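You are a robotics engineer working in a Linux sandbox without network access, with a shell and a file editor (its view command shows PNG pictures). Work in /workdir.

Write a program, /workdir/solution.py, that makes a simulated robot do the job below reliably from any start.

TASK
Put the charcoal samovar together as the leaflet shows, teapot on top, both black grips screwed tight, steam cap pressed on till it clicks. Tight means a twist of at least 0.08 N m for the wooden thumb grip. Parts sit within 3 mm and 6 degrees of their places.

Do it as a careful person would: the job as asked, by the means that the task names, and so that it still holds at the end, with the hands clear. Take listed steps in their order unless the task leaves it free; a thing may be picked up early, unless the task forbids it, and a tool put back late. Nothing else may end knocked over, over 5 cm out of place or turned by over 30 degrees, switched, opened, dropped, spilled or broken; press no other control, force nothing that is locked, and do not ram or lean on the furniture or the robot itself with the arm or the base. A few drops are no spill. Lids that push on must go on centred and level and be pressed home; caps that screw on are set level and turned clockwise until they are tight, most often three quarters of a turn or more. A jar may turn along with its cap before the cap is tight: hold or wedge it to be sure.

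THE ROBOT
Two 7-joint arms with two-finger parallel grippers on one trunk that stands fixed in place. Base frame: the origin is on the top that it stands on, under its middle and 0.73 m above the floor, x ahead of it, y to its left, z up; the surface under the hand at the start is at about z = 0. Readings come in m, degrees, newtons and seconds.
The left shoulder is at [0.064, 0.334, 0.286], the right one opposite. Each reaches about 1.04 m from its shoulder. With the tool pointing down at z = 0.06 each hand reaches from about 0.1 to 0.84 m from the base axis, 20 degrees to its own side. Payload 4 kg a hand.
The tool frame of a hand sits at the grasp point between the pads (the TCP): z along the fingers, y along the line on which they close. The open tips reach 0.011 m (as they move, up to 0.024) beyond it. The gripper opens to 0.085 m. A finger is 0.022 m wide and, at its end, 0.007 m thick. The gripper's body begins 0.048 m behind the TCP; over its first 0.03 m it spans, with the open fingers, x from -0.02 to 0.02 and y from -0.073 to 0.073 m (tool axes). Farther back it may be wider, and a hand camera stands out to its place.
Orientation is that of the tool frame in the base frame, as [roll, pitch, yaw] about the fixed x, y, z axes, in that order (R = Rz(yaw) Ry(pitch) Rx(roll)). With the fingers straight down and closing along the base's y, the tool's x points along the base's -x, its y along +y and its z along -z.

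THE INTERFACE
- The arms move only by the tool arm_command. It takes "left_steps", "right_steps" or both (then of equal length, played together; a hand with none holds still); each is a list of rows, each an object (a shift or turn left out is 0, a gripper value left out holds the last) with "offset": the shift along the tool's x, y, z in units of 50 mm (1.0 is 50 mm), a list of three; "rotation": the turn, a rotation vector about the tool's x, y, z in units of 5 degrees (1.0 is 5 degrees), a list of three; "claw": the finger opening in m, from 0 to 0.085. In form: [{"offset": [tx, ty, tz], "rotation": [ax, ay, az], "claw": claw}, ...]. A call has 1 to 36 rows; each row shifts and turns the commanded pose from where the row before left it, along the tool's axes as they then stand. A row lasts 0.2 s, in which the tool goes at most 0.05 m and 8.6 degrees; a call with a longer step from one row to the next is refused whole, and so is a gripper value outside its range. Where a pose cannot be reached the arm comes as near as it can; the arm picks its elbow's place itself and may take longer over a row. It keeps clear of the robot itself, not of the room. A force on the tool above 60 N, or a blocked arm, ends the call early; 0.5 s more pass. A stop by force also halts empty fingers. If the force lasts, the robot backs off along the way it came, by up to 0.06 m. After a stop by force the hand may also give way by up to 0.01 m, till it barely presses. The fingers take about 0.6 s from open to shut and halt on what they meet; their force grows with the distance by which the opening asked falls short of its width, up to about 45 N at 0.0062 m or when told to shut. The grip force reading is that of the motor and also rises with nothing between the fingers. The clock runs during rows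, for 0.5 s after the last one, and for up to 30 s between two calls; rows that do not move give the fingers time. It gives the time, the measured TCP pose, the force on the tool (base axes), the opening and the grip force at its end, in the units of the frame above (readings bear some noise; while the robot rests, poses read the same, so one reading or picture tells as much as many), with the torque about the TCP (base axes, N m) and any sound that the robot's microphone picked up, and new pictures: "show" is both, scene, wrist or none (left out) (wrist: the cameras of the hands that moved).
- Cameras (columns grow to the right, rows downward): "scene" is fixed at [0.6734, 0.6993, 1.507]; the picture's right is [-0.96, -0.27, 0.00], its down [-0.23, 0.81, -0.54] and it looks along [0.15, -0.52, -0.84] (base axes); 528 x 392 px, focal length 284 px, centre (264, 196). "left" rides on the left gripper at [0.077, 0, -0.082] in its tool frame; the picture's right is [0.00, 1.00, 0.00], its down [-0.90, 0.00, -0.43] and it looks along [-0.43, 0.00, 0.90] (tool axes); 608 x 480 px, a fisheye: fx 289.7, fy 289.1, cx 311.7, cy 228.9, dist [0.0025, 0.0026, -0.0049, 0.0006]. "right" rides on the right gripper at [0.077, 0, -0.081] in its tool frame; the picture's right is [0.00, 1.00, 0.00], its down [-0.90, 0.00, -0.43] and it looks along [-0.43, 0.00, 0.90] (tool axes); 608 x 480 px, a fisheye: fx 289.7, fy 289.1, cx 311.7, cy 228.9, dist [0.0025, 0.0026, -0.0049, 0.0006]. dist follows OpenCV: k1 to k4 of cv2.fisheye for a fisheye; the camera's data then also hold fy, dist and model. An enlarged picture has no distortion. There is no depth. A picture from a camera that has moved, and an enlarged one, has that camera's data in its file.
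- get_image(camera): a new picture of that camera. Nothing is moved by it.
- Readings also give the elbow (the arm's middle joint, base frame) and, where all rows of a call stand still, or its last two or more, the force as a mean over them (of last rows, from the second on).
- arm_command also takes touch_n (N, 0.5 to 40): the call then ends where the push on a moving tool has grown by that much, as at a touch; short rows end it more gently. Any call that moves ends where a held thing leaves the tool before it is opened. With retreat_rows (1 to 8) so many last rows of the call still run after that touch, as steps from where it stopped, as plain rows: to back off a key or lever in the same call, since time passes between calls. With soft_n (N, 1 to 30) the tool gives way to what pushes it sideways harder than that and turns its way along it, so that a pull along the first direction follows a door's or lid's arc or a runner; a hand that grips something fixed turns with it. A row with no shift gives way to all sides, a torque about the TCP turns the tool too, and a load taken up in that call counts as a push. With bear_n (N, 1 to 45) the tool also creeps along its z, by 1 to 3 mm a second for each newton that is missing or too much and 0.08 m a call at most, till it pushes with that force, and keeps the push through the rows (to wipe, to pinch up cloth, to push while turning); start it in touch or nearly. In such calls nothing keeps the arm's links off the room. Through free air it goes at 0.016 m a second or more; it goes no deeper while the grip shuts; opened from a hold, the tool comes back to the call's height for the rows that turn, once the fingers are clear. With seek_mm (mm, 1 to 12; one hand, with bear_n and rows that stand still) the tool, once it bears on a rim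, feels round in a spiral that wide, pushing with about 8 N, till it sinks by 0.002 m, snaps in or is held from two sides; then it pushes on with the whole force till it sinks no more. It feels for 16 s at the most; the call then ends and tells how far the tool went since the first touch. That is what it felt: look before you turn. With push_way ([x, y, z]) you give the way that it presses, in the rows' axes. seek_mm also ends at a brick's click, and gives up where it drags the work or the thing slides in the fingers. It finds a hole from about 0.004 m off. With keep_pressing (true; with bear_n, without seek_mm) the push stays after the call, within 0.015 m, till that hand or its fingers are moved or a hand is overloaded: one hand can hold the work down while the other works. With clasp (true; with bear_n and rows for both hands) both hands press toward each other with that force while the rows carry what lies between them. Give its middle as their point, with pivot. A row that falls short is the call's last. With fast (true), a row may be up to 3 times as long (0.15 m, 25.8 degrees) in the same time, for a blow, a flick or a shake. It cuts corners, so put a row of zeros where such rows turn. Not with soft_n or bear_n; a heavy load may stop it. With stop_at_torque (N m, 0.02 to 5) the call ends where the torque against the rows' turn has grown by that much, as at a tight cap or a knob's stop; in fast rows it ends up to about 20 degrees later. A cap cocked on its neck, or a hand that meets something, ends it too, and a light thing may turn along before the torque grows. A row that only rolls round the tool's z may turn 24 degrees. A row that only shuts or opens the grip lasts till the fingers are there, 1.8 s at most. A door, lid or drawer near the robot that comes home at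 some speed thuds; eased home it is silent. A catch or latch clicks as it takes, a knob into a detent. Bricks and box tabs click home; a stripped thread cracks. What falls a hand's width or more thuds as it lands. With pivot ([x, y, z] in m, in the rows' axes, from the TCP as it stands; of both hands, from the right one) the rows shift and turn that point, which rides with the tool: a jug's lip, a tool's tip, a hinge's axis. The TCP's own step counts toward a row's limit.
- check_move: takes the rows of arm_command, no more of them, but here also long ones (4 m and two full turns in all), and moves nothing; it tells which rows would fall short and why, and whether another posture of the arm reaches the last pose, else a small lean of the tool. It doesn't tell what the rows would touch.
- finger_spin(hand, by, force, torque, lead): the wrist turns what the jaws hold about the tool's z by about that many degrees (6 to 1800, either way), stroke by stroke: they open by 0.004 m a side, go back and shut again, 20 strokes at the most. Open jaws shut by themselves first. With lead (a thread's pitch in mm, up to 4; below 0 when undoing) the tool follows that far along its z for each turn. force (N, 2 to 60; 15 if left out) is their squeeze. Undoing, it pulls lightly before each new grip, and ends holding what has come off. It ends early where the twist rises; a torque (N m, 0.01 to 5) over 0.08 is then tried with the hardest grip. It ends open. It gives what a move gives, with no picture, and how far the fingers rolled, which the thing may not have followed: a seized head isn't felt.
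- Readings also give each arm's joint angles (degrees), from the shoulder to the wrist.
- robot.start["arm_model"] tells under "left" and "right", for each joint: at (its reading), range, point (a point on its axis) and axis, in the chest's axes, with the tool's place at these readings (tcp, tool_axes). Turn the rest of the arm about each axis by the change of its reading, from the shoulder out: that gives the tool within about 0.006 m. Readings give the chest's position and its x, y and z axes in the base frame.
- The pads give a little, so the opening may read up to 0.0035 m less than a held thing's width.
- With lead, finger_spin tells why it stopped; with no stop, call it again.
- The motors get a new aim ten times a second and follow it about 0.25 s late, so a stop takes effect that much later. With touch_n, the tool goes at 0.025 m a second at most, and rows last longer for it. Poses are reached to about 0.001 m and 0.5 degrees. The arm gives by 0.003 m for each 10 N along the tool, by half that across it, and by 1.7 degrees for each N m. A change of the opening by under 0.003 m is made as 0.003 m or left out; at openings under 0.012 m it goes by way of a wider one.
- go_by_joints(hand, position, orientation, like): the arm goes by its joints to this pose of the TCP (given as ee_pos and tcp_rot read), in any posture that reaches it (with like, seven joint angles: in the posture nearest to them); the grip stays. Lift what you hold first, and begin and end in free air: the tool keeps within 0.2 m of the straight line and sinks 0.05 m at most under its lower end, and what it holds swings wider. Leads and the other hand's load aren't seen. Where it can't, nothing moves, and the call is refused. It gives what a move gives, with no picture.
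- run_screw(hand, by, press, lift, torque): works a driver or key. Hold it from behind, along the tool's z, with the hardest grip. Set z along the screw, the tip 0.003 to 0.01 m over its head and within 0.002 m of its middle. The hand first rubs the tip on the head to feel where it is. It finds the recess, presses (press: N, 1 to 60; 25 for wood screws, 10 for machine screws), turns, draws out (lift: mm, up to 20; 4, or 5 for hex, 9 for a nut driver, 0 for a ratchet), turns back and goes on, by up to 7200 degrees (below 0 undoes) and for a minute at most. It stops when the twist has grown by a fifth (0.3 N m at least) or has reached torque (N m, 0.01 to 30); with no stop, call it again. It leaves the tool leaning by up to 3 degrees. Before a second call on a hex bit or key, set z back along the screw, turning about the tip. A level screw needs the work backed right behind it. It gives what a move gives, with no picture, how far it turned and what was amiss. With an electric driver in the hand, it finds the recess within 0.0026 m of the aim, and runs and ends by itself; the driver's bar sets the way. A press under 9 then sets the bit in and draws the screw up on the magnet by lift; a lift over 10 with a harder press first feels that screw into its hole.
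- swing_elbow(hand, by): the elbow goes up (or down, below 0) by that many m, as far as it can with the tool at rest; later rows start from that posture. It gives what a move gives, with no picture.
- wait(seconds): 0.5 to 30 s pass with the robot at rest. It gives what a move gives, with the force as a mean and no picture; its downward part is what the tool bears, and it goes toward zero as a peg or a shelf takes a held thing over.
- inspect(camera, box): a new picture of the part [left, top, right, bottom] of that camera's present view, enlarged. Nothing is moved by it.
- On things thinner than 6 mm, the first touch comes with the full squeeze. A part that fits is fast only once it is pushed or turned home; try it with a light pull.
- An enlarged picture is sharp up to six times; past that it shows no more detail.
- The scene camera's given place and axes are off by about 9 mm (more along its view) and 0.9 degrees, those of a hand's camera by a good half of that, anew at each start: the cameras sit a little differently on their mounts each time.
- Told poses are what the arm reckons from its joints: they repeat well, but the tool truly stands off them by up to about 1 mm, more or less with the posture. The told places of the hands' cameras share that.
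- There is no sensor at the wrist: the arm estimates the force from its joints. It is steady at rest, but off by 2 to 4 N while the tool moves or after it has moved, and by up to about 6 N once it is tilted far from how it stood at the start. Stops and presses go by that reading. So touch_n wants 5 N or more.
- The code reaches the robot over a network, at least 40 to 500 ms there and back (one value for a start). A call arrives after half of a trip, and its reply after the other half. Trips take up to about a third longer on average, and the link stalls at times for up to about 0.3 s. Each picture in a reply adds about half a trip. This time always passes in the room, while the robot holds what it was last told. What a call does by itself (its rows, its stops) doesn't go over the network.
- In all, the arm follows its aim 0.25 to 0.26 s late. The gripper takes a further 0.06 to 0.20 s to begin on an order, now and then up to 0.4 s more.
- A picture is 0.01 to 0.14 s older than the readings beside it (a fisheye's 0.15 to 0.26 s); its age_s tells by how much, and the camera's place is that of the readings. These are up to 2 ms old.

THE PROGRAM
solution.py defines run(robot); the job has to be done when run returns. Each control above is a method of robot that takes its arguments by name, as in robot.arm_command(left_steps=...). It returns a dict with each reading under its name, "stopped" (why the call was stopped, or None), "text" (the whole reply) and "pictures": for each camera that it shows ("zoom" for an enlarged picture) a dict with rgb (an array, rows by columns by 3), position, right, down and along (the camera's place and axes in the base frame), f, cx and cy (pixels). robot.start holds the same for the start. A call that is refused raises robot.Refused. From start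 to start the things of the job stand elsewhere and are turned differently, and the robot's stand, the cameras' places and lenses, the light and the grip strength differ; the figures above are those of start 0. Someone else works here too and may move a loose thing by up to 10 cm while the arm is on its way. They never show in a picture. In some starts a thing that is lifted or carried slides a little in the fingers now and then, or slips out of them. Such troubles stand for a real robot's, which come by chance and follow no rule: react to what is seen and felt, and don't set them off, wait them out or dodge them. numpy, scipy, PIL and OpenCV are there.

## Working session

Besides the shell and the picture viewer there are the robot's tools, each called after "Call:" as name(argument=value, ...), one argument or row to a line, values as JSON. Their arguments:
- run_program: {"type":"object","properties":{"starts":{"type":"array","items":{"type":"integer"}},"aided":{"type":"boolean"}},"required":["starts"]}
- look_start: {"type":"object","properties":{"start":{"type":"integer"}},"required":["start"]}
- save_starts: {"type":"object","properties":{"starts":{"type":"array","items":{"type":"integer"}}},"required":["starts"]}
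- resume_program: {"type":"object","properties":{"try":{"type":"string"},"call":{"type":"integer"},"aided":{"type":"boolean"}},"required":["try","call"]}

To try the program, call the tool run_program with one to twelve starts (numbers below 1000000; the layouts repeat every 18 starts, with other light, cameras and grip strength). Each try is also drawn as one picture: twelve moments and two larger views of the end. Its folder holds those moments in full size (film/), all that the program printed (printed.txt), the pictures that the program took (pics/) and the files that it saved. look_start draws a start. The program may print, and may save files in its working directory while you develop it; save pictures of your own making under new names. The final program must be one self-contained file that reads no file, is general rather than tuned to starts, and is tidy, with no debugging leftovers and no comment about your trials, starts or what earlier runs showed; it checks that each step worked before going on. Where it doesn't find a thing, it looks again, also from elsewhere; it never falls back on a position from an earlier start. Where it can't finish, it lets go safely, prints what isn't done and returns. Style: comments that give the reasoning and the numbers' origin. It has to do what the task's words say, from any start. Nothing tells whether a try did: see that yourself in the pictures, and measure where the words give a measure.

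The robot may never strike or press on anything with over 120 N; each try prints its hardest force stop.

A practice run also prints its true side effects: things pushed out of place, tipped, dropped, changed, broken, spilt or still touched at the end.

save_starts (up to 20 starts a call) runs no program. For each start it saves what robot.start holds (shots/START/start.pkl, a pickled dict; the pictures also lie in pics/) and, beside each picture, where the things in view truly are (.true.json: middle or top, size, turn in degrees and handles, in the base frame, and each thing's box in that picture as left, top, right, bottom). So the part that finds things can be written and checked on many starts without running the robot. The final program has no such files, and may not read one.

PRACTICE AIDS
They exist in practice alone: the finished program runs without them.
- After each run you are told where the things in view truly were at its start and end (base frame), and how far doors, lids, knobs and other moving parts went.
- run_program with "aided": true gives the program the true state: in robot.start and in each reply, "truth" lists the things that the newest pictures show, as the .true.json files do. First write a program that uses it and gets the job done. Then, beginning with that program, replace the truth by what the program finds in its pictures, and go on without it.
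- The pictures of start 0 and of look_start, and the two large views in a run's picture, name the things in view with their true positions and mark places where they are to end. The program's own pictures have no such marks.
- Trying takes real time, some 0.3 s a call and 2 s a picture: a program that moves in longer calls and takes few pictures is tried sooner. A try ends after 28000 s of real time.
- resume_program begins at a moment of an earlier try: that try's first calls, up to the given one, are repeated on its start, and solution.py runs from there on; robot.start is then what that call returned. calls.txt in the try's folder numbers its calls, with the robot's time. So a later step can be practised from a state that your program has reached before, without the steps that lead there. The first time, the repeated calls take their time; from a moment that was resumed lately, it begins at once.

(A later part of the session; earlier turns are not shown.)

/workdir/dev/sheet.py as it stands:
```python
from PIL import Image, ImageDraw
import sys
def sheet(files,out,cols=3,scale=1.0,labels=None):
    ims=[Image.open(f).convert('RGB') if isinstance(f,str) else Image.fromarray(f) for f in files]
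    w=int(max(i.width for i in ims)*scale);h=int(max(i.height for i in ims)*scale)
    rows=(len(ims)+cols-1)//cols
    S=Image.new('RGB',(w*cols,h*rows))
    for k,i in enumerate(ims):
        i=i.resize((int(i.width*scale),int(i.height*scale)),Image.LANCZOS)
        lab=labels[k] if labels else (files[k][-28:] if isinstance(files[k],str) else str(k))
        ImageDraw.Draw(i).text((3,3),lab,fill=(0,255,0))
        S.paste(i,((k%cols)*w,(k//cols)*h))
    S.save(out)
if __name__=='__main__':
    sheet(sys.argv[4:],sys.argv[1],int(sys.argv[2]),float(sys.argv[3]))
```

Call:
run_program(
  starts=[958,959,966,967,968,969,970,971,972,976,977],
)

```text
start 958: the program ran to its end; ended at 1120 s after 484 calls; force stops 0; side effects: none; picture: runs/066_start958/film.png
truly, at the start (base frame, m): charcoal samovar middle [0.453, -0.069, 0.112], turned -139.0 degrees; tap key middle [0.511, 0.072, 0.042], turned 117.0 degrees; ring cover middle [0.592, -0.248, 0.025], turned 56.0 degrees; chimney damper middle [0.518, -0.355, 0.019], turned 28.0 degrees; teapot crown middle [0.353, 0.093, 0.035], turned 92.0 degrees; brewing teapot middle [0.188, 0.034, 0.045], turned 157.0 degrees; leaf infuser middle [0.426, 0.228, 0.025], turned 77.0 degrees; teapot cover middle [0.138, 0.268, 0.027], turned -131.0 degrees; wooden thumb grip middle [0.672, -0.342, 0.025], turned 88.0 degrees; wooden thumb grip middle [0.674, -0.05, 0.025], turned -107.0 degrees; steam cap middle [0.594, -0.404, 0.021], turned -132.0 degrees; samovar board middle [0.439, -0.036, 0.018], turned 136.0 degrees; samovar leaflet middle [0.437, -0.487, 0.133], turned 139.0 degrees
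truly, at the end (base frame, m): charcoal samovar middle [0.454, -0.07, 0.112], turned -138.0 degrees; tap key middle [0.407, -0.019, 0.12], turned 40.0 degrees; ring cover middle [0.475, -0.093, 0.184], turned -138.0 degrees; teapot crown middle [0.475, -0.093, 0.22], turned 89.0 degrees; brewing teapot middle [0.475, -0.092, 0.27], turned -138.0 degrees; leaf infuser middle [0.475, -0.092, 0.285], turned 73.0 degrees; teapot cover middle [0.475, -0.092, 0.311], turned -134.0 degrees; wooden thumb grip middle [0.516, -0.056, 0.196], turned 85.0 degrees; wooden thumb grip middle [0.434, -0.13, 0.196], turned -109.0 degrees; steam cap middle [0.438, -0.052, 0.192], turned -105.0 degrees; samovar leaflet middle [0.437, -0.487, 0.133], turned 139.0 degrees
The samovar is put together.

start 959: the program ran to its end; ended at 1012 s after 505 calls; force stops 0; side effects: none; picture: runs/066_start959/film.png
truly, at the start (base frame, m): charcoal samovar middle [0.525, -0.004, 0.112], turned 132.0 degrees; tap key middle [0.573, -0.276, 0.042], turned 136.0 degrees; ring cover middle [0.757, -0.18, 0.025], turned 7.0 degrees; chimney damper middle [0.625, -0.345, 0.025], turned 121.0 degrees; teapot crown middle [0.415, 0.104, 0.035], turned -53.0 degrees; brewing teapot middle [0.28, 0.141, 0.045], turned 74.0 degrees; leaf infuser middle [0.391, 0.25, 0.031], turned -135.0 degrees; teapot cover middle [0.165, 0.294, 0.027], turned -165.0 degrees; wooden thumb grip middle [0.699, -0.426, 0.025], turned 165.0 degrees; wooden thumb grip middle [0.433, -0.332, 0.011], turned 93.0 degrees; steam cap middle [0.771, -0.361, 0.021], turned 58.0 degrees; samovar board middle [0.464, -0.033, 0.018], turned 134.0 degrees
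truly, at the end (base frame, m): charcoal samovar middle [0.525, -0.005, 0.112], turned 132.0 degrees; tap key middle [0.576, 0.042, 0.12], turned 132.0 degrees; ring cover middle [0.503, -0.025, 0.184], turned 132.0 degrees; teapot crown middle [0.502, -0.026, 0.22], turned -56.0 degrees; brewing teapot middle [0.503, -0.025, 0.27], turned 132.0 degrees; leaf infuser middle [0.502, -0.025, 0.285], turned -138.0 degrees; teapot cover middle [0.502, -0.024, 0.311], turned -168.0 degrees; wooden thumb grip middle [0.54, -0.065, 0.196], turned 163.0 degrees; wooden thumb grip middle [0.466, 0.016, 0.196], turned 40.0 degrees; steam cap middle [0.543, 0.012, 0.192], turned 56.0 degrees; samovar leaflet middle [0.415, -0.548, 0.133], turned 148.0 degrees
leaf infuser: the left arm was stopped (stopped in row 8 (left hand): the held thing left the tool; the commanded pose is now the measured one)
The samovar is put together.

start 966: the program ran to its end; ended at 954 s after 499 calls; force stops 0; side effects: none; picture: runs/066_start966/film.png
truly, at the start (base frame, m): charcoal samovar middle [0.453, -0.073, 0.112], turned -135.0 degrees; tap key middle [0.703, -0.086, 0.042], turned 49.0 degrees; ring cover middle [0.609, -0.271, 0.025], turned 130.0 degrees; chimney damper middle [0.655, -0.486, 0.019], turned 109.0 degrees; teapot crown middle [0.619, 0.007, 0.035], turned 47.0 degrees; brewing teapot middle [0.381, 0.154, 0.045], turned 138.0 degrees; leaf infuser middle [0.169, 0.347, 0.025], turned -33.0 degrees; teapot cover middle [0.233, 0.161, 0.027], turned 115.0 degrees; wooden thumb grip middle [0.755, -0.261, 0.025], turned -41.0 degrees; wooden thumb grip middle [0.656, -0.143, 0.025], turned 44.0 degrees; steam cap middle [0.793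, -0.239, 0.021], turned 148.0 degrees; samovar board middle [0.456, -0.039, 0.018], turned 135.0 degrees
truly, at the end (base frame, m): charcoal samovar middle [0.453, -0.073, 0.112], turned -135.0 degrees; tap key middle [0.403, -0.024, 0.12], turned 44.0 degrees; ring cover middle [0.474, -0.095, 0.184], turned -135.0 degrees; teapot crown middle [0.475, -0.095, 0.22], turned 50.0 degrees; brewing teapot middle [0.475, -0.095, 0.27], turned -135.0 degrees; leaf infuser middle [0.474, -0.095, 0.285], turned -53.0 degrees; teapot cover middle [0.475, -0.096, 0.311], turned 114.0 degrees; wooden thumb grip middle [0.513, -0.056, 0.196], turned -42.0 degrees; wooden thumb grip middle [0.435, -0.133, 0.196], turned 18.0 degrees; steam cap middle [0.435, -0.056, 0.192], turned 148.0 degrees; samovar leaflet middle [0.472, -0.543, 0.133], turned 138.0 degrees
The samovar is put together.

start 967: the program ran to its end; ended at 1150 s after 555 calls; force stops 0; side effects: none; picture: runs/066_start967/film.png
truly, at the start (base frame, m): charcoal samovar middle [0.432, -0.063, 0.112], turned 135.0 degrees; tap key middle [0.769, -0.333, 0.042], turned -152.0 degrees; ring cover middle [0.583, -0.244, 0.025], turned 135.0 degrees; chimney damper middle [0.834, -0.225, 0.025], turned -144.0 degrees; teapot crown middle [0.284, 0.332, 0.035], turned -178.0 degrees; brewing teapot middle [0.287, 0.117, 0.045], turned 146.0 degrees; leaf infuser middle [0.506, 0.095, 0.031], turned 20.0 degrees; teapot cover middle [0.462, 0.209, 0.021], turned -24.0 degrees; wooden thumb grip middle [0.719, -0.22, 0.025], turned 100.0 degrees; steam cap middle [0.404, -0.262, 0.009], turned 114.0 degrees; samovar leaflet middle [0.404, -0.526, 0.133], turned 134.0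 degrees; samovar board middle [0.456, -0.039, 0.018], turned 135.0 degrees
truly, at the end (base frame, m): charcoal samovar middle [0.432, -0.063, 0.112], turned 135.0 degrees; tap key middle [0.481, -0.014, 0.12], turned 135.0 degrees; ring cover middle [0.411, -0.084, 0.184], turned 136.0 degrees; teapot crown middle [0.41, -0.084, 0.22], turned -179.0 degrees; brewing teapot middle [0.41, -0.084, 0.27], turned 135.0 degrees; leaf infuser middle [0.41, -0.084, 0.285], turned 21.0 degrees; teapot cover middle [0.411, -0.085, 0.311], turned -33.0 degrees; wooden thumb grip middle [0.371, -0.046, 0.196], turned 63.0 degrees; wooden thumb grip middle [0.45, -0.122, 0.196], turned -33.0 degrees; steam cap middle [0.449, -0.044, 0.192], turned -4.0 degrees; samovar leaflet middle [0.404, -0.526, 0.133], turned 134.0 degrees
left thumb grip: the right arm was stopped (stopped in row 11 (right hand): the held thing left the tool; the commanded pose is now the measured one)
The samovar is put together.

start 968: the simulator could not run this start; take another

start 969: the program ran to its end; ended at 667 s after 415 calls; force stops 0; side effects: none; picture: runs/066_start969/film.png
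truly, at the start (base frame, m): charcoal samovar middle [0.408, -0.029, 0.112], turned -149.0 degrees; tap key middle [0.743, -0.257, 0.042], turned -156.0 degrees; ring cover middle [0.576, -0.177, 0.025], turned 41.0 degrees; chimney damper middle [0.76, -0.325, 0.025], turned 101.0 degrees; teapot crown middle [0.501, 0.146, 0.035], turned 77.0 degrees; brewing teapot middle [0.259, 0.18, 0.045], turned 6.0 degrees; leaf infuser middle [0.161, 0.306, 0.031], turned 39.0 degrees; teapot cover middle [0.349, 0.322, 0.02], turned -137.0 degrees; wooden thumb grip middle [0.681, -0.059, 0.025], turned -121.0 degrees; wooden thumb grip middle [0.761, -0.143, 0.025], turned 34.0 degrees; steam cap middle [0.614, -0.323, 0.021], turned 54.0 degrees; samovar board middle [0.443, -0.024, 0.018], turned 135.0 degrees; samovar leaflet middle [0.403, -0.451, 0.133], turned 141.0 degrees
truly, at the end (base frame, m): charcoal samovar middle [0.408, -0.029, 0.112], turned -149.0 degrees; tap key middle [0.373, 0.03, 0.12], turned -149.0 degrees; ring cover middle [0.591, -0.177, 0.025], turned -100.0 degrees; chimney damper middle [0.76, -0.325, 0.025], turned 101.0 degrees; teapot crown middle [0.501, 0.146, 0.035], turned 77.0 degrees; brewing teapot middle [0.259, 0.18, 0.045], turned 6.0 degrees; leaf infuser middle [0.161, 0.306, 0.031], turned 39.0 degrees; teapot cover middle [0.349, 0.322, 0.02], turned -137.0 degrees; wooden thumb grip middle [0.681, -0.059, 0.025], turned -121.0 degrees; wooden thumb grip middle [0.761, -0.143, 0.025], turned 34.0 degrees; steam cap middle [0.614, -0.323, 0.021], turned 54.0 degrees; samovar leaflet middle [0.403, -0.451, 0.133], turned 141.0 degrees
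ring cover: the right arm was stopped (stopped in row 6 (right hand): the held thing left the tool; the commanded pose is now the measured one)
ring cover: it is not seen on its seat
ring cover: the fingers did not close on it
ring cover: the fingers did not close on it
ring cover: the fingers did not close on it
ring cover: the fingers did not close on it
ring cover: the fingers did not close on it
ring cover: the fingers did not close on it
ring cover: the fingers did not close on it
ring cover: the fingers did not close on it
ring cover: the fingers did not close on it
ring cover: the fingers did not close on it
ring cover: the fingers did not close on it
ring cover: the fingers did not close on it
ring cover: given up
Not done: ring cover, left thumb grip, right thumb grip, steam cap, chimney damper, teapot crown, brewing teapot, leaf infuser, teapot cover

start 970: the program ran to its end; ended at 1176 s after 553 calls; force stops 0; side effects: none; picture: runs/066_start970/film.png
truly, at the start (base frame, m): charcoal samovar middle [0.509, -0.014, 0.112], turned -44.0 degrees; tap key middle [0.762, -0.314, 0.042], turned 116.0 degrees; ring cover middle [0.626, -0.222, 0.025], turned 137.0 degrees; chimney damper middle [0.551, -0.296, 0.025], turned -42.0 degrees; teapot crown middle [0.295, 0.36, 0.035], turned 92.0 degrees; brewing teapot middle [0.214, 0.127, 0.045], turned 126.0 degrees; leaf infuser middle [0.398, 0.109, 0.031], turned 112.0 degrees; teapot cover middle [0.17, 0.331, 0.021], turned 113.0 degrees; wooden thumb grip middle [0.816, -0.255, 0.025], turned 155.0 degrees; wooden thumb grip middle [0.648, -0.083, 0.025], turned -36.0 degrees; steam cap middle [0.77, -0.206, 0.021], turned -72.0 degrees; samovar leaflet middle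 [0.423, -0.474, 0.133], turned 120.0 degrees
truly, at the end (base frame, m): charcoal samovar middle [0.509, -0.014, 0.112], turned -44.0 degrees; tap key middle [0.461, -0.063, 0.12], turned 136.0 degrees; ring cover middle [0.532, 0.009, 0.184], turned -45.0 degrees; teapot crown middle [0.53, 0.009, 0.22], turned 91.0 degrees; brewing teapot middle [0.53, 0.01, 0.27], turned -44.0 degrees; leaf infuser middle [0.531, 0.01, 0.285], turned 113.0 degrees; teapot cover middle [0.531, 0.01, 0.311], turned 118.0 degrees; wooden thumb grip middle [0.571, -0.03, 0.196], turned 125.0 degrees; wooden thumb grip middle [0.493, 0.047, 0.196], turned 25.0 degrees; steam cap middle [0.493, -0.03, 0.192], turned -56.0 degrees; samovar leaflet middle [0.423, -0.474, 0.133], turned 120.0 degrees
left thumb grip: the right arm was stopped (stopped in row 5 (right hand): the held thing left the tool; the commanded pose is now the measured one)
teapot crown: the fingers did not close on it
teapot crown: it is no longer where it was
The samovar is put together.

start 971: the program ran to its end; ended at 1101 s after 632 calls; force stops 0; side effects: none; picture: runs/066_start971/film.png
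truly, at the start (base frame, m): charcoal samovar middle [0.436, -0.06, 0.112], turned 133.0 degrees; tap key middle [0.606, 0.065, 0.03], turned -91.0 degrees; ring cover middle [0.563, -0.229, 0.025], turned -124.0 degrees; chimney damper middle [0.697, -0.419, 0.025], turned -90.0 degrees; teapot crown middle [0.47, 0.152, 0.035], turned 147.0 degrees; brewing teapot middle [0.283, 0.09, 0.045], turned 169.0 degrees; leaf infuser middle [0.329, 0.32, 0.031], turned -119.0 degrees; teapot cover middle [0.365, 0.23, 0.027], turned 166.0 degrees; wooden thumb grip middle [0.792, -0.162, 0.025], turned -136.0 degrees; wooden thumb grip middle [0.54, -0.416, 0.013], turned 88.0 degrees; steam cap middle [0.684, -0.195, 0.021], turned -138.0 degrees
truly, at the end (base frame, m): charcoal samovar middle [0.436, -0.058, 0.112], turned 132.0 degrees; tap key middle [0.488, -0.013, 0.12], turned -48.0 degrees; ring cover middle [0.412, -0.08, 0.184], turned 131.0 degrees; teapot crown middle [0.413, -0.079, 0.22], turned 145.0 degrees; brewing teapot middle [0.413, -0.079, 0.27], turned 131.0 degrees; leaf infuser middle [0.412, -0.079, 0.285], turned -122.0 degrees; teapot cover middle [0.413, -0.079, 0.311], turned 163.0 degrees; wooden thumb grip middle [0.376, -0.038, 0.196], turned -169.0 degrees; wooden thumb grip middle [0.449, -0.121, 0.196], turned 177.0 degrees; steam cap middle [0.454, -0.043, 0.192], turned -142.0 degrees; samovar leaflet middle [0.397, -0.509, 0.133], turned 151.0 degrees
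chimney damper: the right arm was stopped (stopped in row 8 (right hand): the held thing left the tool; the commanded pose is now the measured one)
chimney damper: the right arm was stopped (stopped in row 6 (right hand): the held thing left the tool; the commanded pose is now the measured one)
chimney damper: the right arm was stopped (stopped in row 8 (right hand): the held thing left the tool; the commanded pose is now the measured one)
The samovar is put together.

start 972: the program ran to its end; ended at 935 s after 498 calls; force stops 0; side effects: none; picture: runs/066_start972/film.png
truly, at the start (base frame, m): charcoal samovar middle [0.456, -0.102, 0.112], turned 135.0 degrees; tap key middle [0.663, -0.082, 0.042], turned -48.0 degrees; ring cover middle [0.615, -0.321, 0.025], turned -44.0 degrees; chimney damper middle [0.732, -0.212, 0.025], turned -117.0 degrees; teapot crown middle [0.595, 0.001, 0.035], turned -75.0 degrees; brewing teapot middle [0.218, -0.003, 0.045], turned 83.0 degrees; leaf infuser middle [0.187, 0.269, 0.031], turned -49.0 degrees; teapot cover middle [0.367, 0.19, 0.027], turned -37.0 degrees; wooden thumb grip middle [0.617, -0.129, 0.025], turned -60.0 degrees; wooden thumb grip middle [0.7, -0.109, 0.025], turned -17.0 degrees; steam cap middle [0.67, -0.2, 0.021], turned -177.0 degrees; samovar board middle [0.48, -0.078, 0.018], turned 135.0 degrees; samovar leaflet middle [0.35, -0.463, 0.133], turned 147.0 degrees
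truly, at the end (base frame, m): charcoal samovar middle [0.456, -0.102, 0.112], turned 135.0 degrees; tap key middle [0.505, -0.054, 0.12], turned -45.0 degrees; ring cover middle [0.434, -0.125, 0.184], turned 135.0 degrees; chimney damper middle [0.435, -0.124, 0.217], turned -117.0 degrees; teapot crown middle [0.434, -0.124, 0.22], turned -75.0 degrees; brewing teapot middle [0.435, -0.124, 0.27], turned 135.0 degrees; leaf infuser middle [0.434, -0.124, 0.285], turned -48.0 degrees; teapot cover middle [0.434, -0.124, 0.311], turned -48.0 degrees; wooden thumb grip middle [0.473, -0.164, 0.196], turned -74.0 degrees; wooden thumb grip middle [0.395, -0.086, 0.196], turned -70.0 degrees; steam cap middle [0.473, -0.086, 0.192], turned -178.0 degrees; samovar leaflet middle [0.35, -0.463, 0.133], turned 147.0 degrees
teapot cover: the right arm was stopped (stopped in row 6 (right hand): the held thing left the tool; the commanded pose is now the measured one)
The samovar is put together.

start 976: the program ran to its end; ended at 917 s after 474 calls; force stops 0; side effects: none; picture: runs/066_start976/film.png
truly, at the start (base frame, m): charcoal samovar middle [0.453, -0.069, 0.112], turned -139.0 degrees; tap key middle [0.511, 0.072, 0.042], turned 117.0 degrees; ring cover middle [0.592, -0.248, 0.025], turned 56.0 degrees; chimney damper middle [0.518, -0.355, 0.019], turned 28.0 degrees; teapot crown middle [0.353, 0.093, 0.035], turned 92.0 degrees; brewing teapot middle [0.188, 0.034, 0.045], turned 157.0 degrees; leaf infuser middle [0.426, 0.228, 0.025], turned 77.0 degrees; teapot cover middle [0.138, 0.268, 0.027], turned -131.0 degrees; wooden thumb grip middle [0.672, -0.342, 0.025], turned 88.0 degrees; wooden thumb grip middle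 [0.674, -0.05, 0.025], turned -107.0 degrees; steam cap middle [0.594, -0.404, 0.021], turned -132.0 degrees; samovar leaflet middle [0.437, -0.487, 0.133], turned 139.0 degrees; samovar board middle [0.439, -0.036, 0.018], turned 136.0 degrees
truly, at the end (base frame, m): charcoal samovar middle [0.453, -0.069, 0.112], turned -139.0 degrees; tap key middle [0.408, -0.017, 0.12], turned 41.0 degrees; ring cover middle [0.473, -0.092, 0.184], turned -139.0 degrees; teapot crown middle [0.473, -0.092, 0.22], turned 89.0 degrees; brewing teapot middle [0.473, -0.091, 0.27], turned -139.0 degrees; leaf infuser middle [0.472, -0.092, 0.285], turned 71.0 degrees; teapot cover middle [0.472, -0.093, 0.311], turned -135.0 degrees; wooden thumb grip middle [0.515, -0.056, 0.196], turned 84.0 degrees; wooden thumb grip middle [0.432, -0.128, 0.196], turned -111.0 degrees; steam cap middle [0.437, -0.05, 0.192], turned -121.0 degrees; samovar leaflet middle [0.437, -0.487, 0.133], turned 139.0 degrees
The samovar is put together.

start 977: the program ran to its end; ended at 1095 s after 539 calls; force stops 0; side effects: none; picture: runs/066_start977/film.png
truly, at the start (base frame, m): charcoal samovar middle [0.525, -0.004, 0.112], turned 132.0 degrees; tap key middle [0.573, -0.276, 0.042], turned 136.0 degrees; ring cover middle [0.757, -0.18, 0.025], turned 7.0 degrees; chimney damper middle [0.625, -0.345, 0.025], turned 121.0 degrees; teapot crown middle [0.415, 0.104, 0.035], turned -53.0 degrees; brewing teapot middle [0.28, 0.141, 0.045], turned 74.0 degrees; leaf infuser middle [0.391, 0.25, 0.031], turned -135.0 degrees; teapot cover middle [0.165, 0.294, 0.027], turned -165.0 degrees; wooden thumb grip middle [0.699, -0.426, 0.025], turned 165.0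 degrees; wooden thumb grip middle [0.433, -0.332, 0.011], turned 93.0 degrees; steam cap middle [0.771, -0.361, 0.021], turned 58.0 degrees; samovar board middle [0.464, -0.033, 0.018], turned 134.0 degrees; samovar leaflet middle [0.415, -0.548, 0.133], turned 148.0 degrees
truly, at the end (base frame, m): charcoal samovar middle [0.526, -0.006, 0.112], turned 131.0 degrees; tap key middle [0.577, 0.039, 0.12], turned 129.0 degrees; ring cover middle [0.502, -0.026, 0.184], turned 131.0 degrees; chimney damper middle [0.502, -0.027, 0.217], turned 124.0 degrees; teapot crown middle [0.502, -0.026, 0.22], turned -56.0 degrees; brewing teapot middle [0.502, -0.026, 0.27], turned 131.0 degrees; leaf infuser middle [0.502, -0.026, 0.285], turned -138.0 degrees; teapot cover middle [0.502, -0.025, 0.311], turned 150.0 degrees; wooden thumb grip middle [0.538, -0.068, 0.196], turned 163.0 degrees; wooden thumb grip middle [0.466, 0.015, 0.196], turned -22.0 degrees; steam cap middle [0.543, 0.01, 0.192], turned -50.0 degrees; samovar leaflet middle [0.415, -0.548, 0.133], turned 148.0 degrees
steam cap: the right arm was stopped (stopped in row 5 (right hand): the held thing left the tool; the commanded pose is now the measured one)
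chimney damper: it is not seen in the fingers
brewing teapot: it is no longer where it was
The samovar is put together.
```

View /workdir/runs/066_start969/film.png

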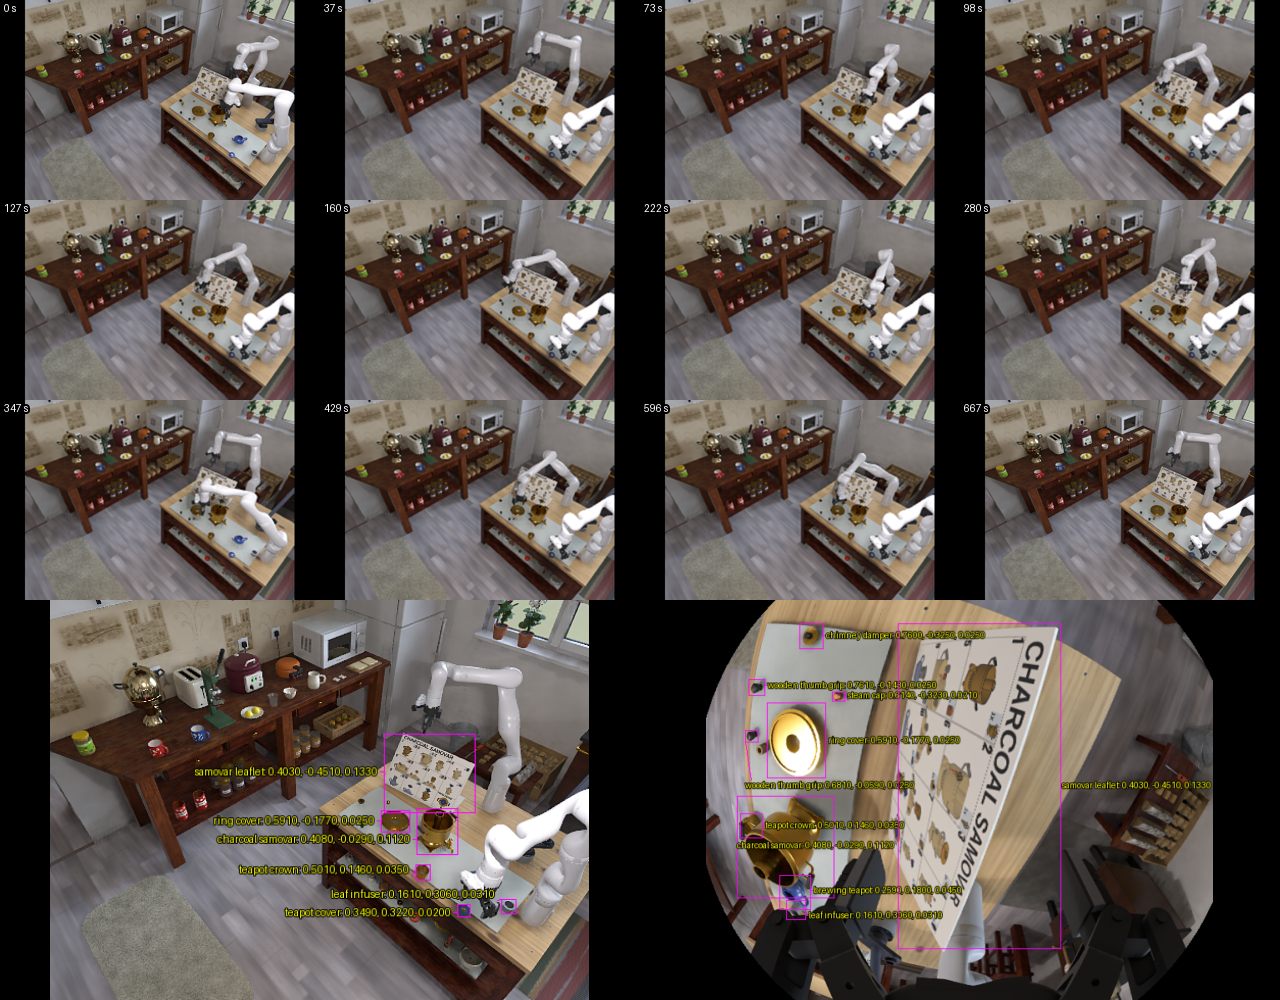

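```bash
cd /workdir && python dev/sheet.py /tmp/s.png 4 0.6 runs/066_start969/pics/{145_zoom,151_zoom,152_right,157_right,158_zoom,189_right,305_zoom,308_zoom,321_zoom,332_right,439_zoom,452_zoom}.png; cat dev/src/30_parts.py
```

```text
# ---------------------------------------------------------------- the samovar set (mm, measured from pictures)

BOARD_TOP = 12 * MM
BOARD_HALF = np.array([460, 165]) * MM

# A stretch along z that the pads may pinch along y: in the axes of any of places, in any of turns about the axis.
Hold = namedtuple("Hold", "low high width turns places", defaults=[spins(24), spins(1)])


class Thing:
    """Something on the table. pose (foot of its axis, z up along it) is None until it has been found."""

    def __init__(self, name, shape, pose=None):
        self.name, self.shape, self.pose = name, shape, pose
        self.round = len(shape.pieces) == 1  # it looks the same in every turn about its axis
        self.large = shape.radius > 50 * MM
        self.turns = spins(1)  # the turns about its axis in which it is as good as in any other
        self.members = {self}  # the things that its shape takes in
        self.doubted = False  # it has to be looked at before its pose is trusted

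    @property
    def middle(self):
        return carry(self.pose, self.shape.middle)


class Part(Thing):
    """A loose part and where it belongs: at seat in its host's axes, in any of turns about its own axis.

    It first meets the host entry mm above that and is let go drop mm above it. A part that has to be screwed or
    pressed home comes to rest proud mm above its seat at first.
    """

    def __init__(self, name, shape, holds, host, seat, entry, turns=spins(24), drop=0, proud=0):
        super().__init__(name, shape)
        self.holds, self.host, self.seat, self.turns = holds, host, shift(np.array(seat) * MM), turns
        self.entry, self.drop, self.proud = entry * MM, drop * MM, proud * MM
        self.mounted = self.fast = False  # it has been put on its seat; it has been screwed or pressed home there
        self.last_seen = None  # where the search begins if it is lost
        self.placings = self.strokes = 0  # how often it has been put on its seat; how many strokes it has been screwed

    @property
    def done(self):
        return self.mounted and not self.doubted and (self.fast or not self.proud)

    def forget(self):
        self.last_seen, self.pose, self.mounted, self.doubted = self.middle, None, False, False

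    def suppose_seated(self):
        self.pose, self.mounted, self.doubted = self.seats()[0], True, True

    def due(self):
        """Where it belongs if every part under it sits exactly."""
        return (self.host.due() if isinstance(self.host, Part) else self.host.pose) @ self.seat

    def seats(self):
        """Its places on the host as that stands. A round host may stand in any turn, so the body's heading counts."""
        footing = self.host.pose
        if self.host.round:
            footing = standing(footing[:3, 3], heading(self.due()[:3, 0]))
        return footing @ self.seat @ self.turns


def samovar_set():
    """The body, and the loose parts in the leaflet's order. The tap points along -y, the handles lie on the x axis."""
    body = Thing("samovar body", Shape(
        [lathe([67.8, 85, 71.4, 85, 71.4, 152, 73.4, 153.5, 71.9, 165, 67.8, 165]),
         lathe([15.8, 60, 19, 60, 19, 200, 15.8, 200]),
         lathe([0, 70, 11, 70, 11, 98, 7.2, 98, 6.1, 96.8, 6.1, 76, 0, 76], (0, -100, 0)),
         rod((98, -23.7, 145), (98, 23.7, 145), 7.1), rod((-98, -23.7, 145), (-98, 23.7, 145), 7.1)],
        [lathe([0, 48, 40, 50, 58, 60, 68, 74, 71, 85, 67.8, 85, 55, 66, 0, 62]),
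         rod((0, -70, 84), (0, -91, 84), 6.3),
         *bent_rod([(0, -109, 82), (0, -122, 82), (0, -128, 77), (0, -130, 60)], 4.6)],
        blocks=[block((-52, -52, 0), (52, 52, 50)), block((66, -30, 120), (102, 30, 146)),
                block((-102, -30, 120), (-66, 30, 146))]))
    bow = [lathe([4.45, 0, 5.7, -2.17, 8.2, -2.17, 9.45, 0, 8.2, 2.17, 5.7, 2.17], at, Y)
           for at in ((-8, 0, 38), (8, 0, 38), (0, 0, 50))]
    key = Part("tap key", Shape([lathe([0, 0, 4, 0, 5.5, 1.5, 5.5, 20, 9, 20, 9, 24, 4, 24, 4, 32, 0, 32]), *bow],
                                blunt=65),
               [Hold(53, 59, 4.3, spins(2)), Hold(36, 40, 34.9, spins(4)[1::2])],
               body, (0, -100, 78), 20, spins(2))
    studs = [lathe([0, 11, 2.4, 11, 2.4, 18.6, 1.5, 19.4, 0, 19.4], (x, 0, 0)) for x in (-55, 55)]
    vent = lathe([0, 11, 4.2, 11, 4.2, 18.8, 0, 18.8], (0, -55, 0))
    cover = Part("ring cover", Shape([lathe([19.8, 5.5, 65.4, 5.5, 65.4, 0, 67.3, 0, 67.3, 5.5, 74, 5.5, 74, 8.5,
                                             60, 11.6, 25, 11.6, 25, 25.6, 19.8, 25.6]), *studs, vent]),
                 [Hold(13, 25.6, 50)], body, (0, 0, 159.5), 36, spins(1))
    grip = Shape([lathe([2.75, 0, 8, 0, 6.3, 6, 10.7, 11, 11.5, 21, 8, 25.1, 0, 26, 0, 10, 2.75, 10])])
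    grips = [Part(f"{side} thumb grip", grip, [Hold(14, 21.1, 23)], cover, (x, 0, 11.6), 7.8, proud=2)
             for side, x in (("left", -55), ("right", 55))]
    cap = Part("steam cap", Shape([lathe([5.3, 0, 8, 0, 8, 14, 5, 17, 0, 17, 0, 12, 4.5, 12, 4.5, 1])]),
               [Hold(0, 14, 16)], cover, (0, -55, 11.6), 7.2, proud=5)
    damper = Part("chimney damper", Shape([lathe([0, 0, 14.2, 0, 15.2, 1, 15.2, 8, 18.5, 8, 18.5, 11, 7, 11, 7, 23,
                                                  5, 25, 0, 25])]),
                  [Hold(11, 23, 14), Hold(8, 11, 37)], body, (0, 0, 192), 8)
    crown = Part("teapot crown", Shape([lathe([20.4, 0, 23.5, 0, 23.5, 18, 29, 30, 29, 46, 25.7, 46, 25.05, 40,
                                               20.4, 40])]),
                 [Hold(30, 46, 58)], body, (0, 0, 185), 18)
    handle = [(-35, 0, 49.7), (-56, 0, 54.8), (-63.6, 0, 52.3), (-68.3, 0, 45.3), (-68, 0, 33), (-61.5, 0, 25.2),
              (-39, 0, 21.5)]
    spout = [(41, 0, 26.9), (56.3, 0, 34.3), (62.6, 0, 54.1), (70.4, 0, 62)]
    belly = lathe([0, 0, 23.5, 0, 23.5, 7, 35.5, 13.4, 42.5, 27, 42.2, 41, 33.8, 54, 26, 58.3, 26, 64, 21.9, 64,
                   21.9, 57, 34, 45, 38.5, 33, 35, 21, 24, 12, 0, 5])
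    # The belly is wider than the jaws and the neck is too low for the pads, so the teapot is held by its handle, or
    # else by its spout. If it has fallen on its side, one pad goes under its foot and the other on its mouth.
    pot = Part("brewing teapot", Shape([belly], bent_rod(handle, 4.6) + bent_rod(spout, 5.1)),
               [Hold(21, 31, 9.5, spins(1), shift(-60 * MM * X) @ spins(2)),
                Hold(33, 43, 10.2, spins(1), shift(58 * MM * X) @ spins(2)),
                Hold(14, 24, 64, spins(6), shift(32 * MM * Z) @ turn(X * 90 * DEG) @ spins(2))],
               crown, (0, 0, 40), 6, spins(1))
    # The infuser's flange is no wider than the teapot's neck, which stops the finger tips 5 mm short of the seat.
    infuser = Part("leaf infuser", Shape([lathe([0, 0, 18.8, 0, 20.8, 2, 20.8, 35, 25.5, 35, 25.5, 37, 18.1, 37,
                                                 18.1, 3, 0, 3])]),
                   [Hold(35, 37, 51), Hold(2, 30, 41.6)], pot, (0, 0, 29), 35, drop=5)
    lid = Part("teapot cover", Shape([lathe([0, 0, 16.5, 0, 17.7, 1.2, 17.7, 7, 25.5, 7, 25.5, 10, 7, 16, 7, 26,
                                             4, 29, 0, 29])]),
               [Hold(16, 26, 14), Hold(7, 10, 51)], infuser, (0, 0, 30), 7)
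    return body, [key, cover, *grips, cap, damper, crown, pot, infuser, lid]


BOARD_CORNERS = np.array([(-460, -165, 12), (460, -165, 12), (460, 165, 12), (-460, 165, 12)])
LEAFLET_CORNERS = np.array([(-210, 0, 5), (210, 0, 5), (210, 153, 264.5), (-210, 153, 264.5)])


def furnishings():
    """The board, the wooden peg that stands on it, and the leaflet; origins lie on the table, x along the long side."""
    board = Shape(wires=list(zip(BOARD_CORNERS, np.roll(BOARD_CORNERS, 1, 0))),
                  blocks=[block(BOARD_CORNERS[0] * (1, 1, 0), BOARD_CORNERS[2])])
    peg = Shape([lathe([0, 0, 12, 0, 12, 24, 7.1, 24, 6.1, 23, 6.1, 4, 0, 4])])
    leaflet = Shape(wires=list(zip(LEAFLET_CORNERS, np.roll(LEAFLET_CORNERS, 1, 0))),
                    blocks=[block((-214, -0.5, 0), (214, 40, 305), shift(5 * MM * Z) @ turn(-X * 30.5 * DEG))])
    return Thing("board", board), Thing("peg", peg), Thing("leaflet", leaflet)
```

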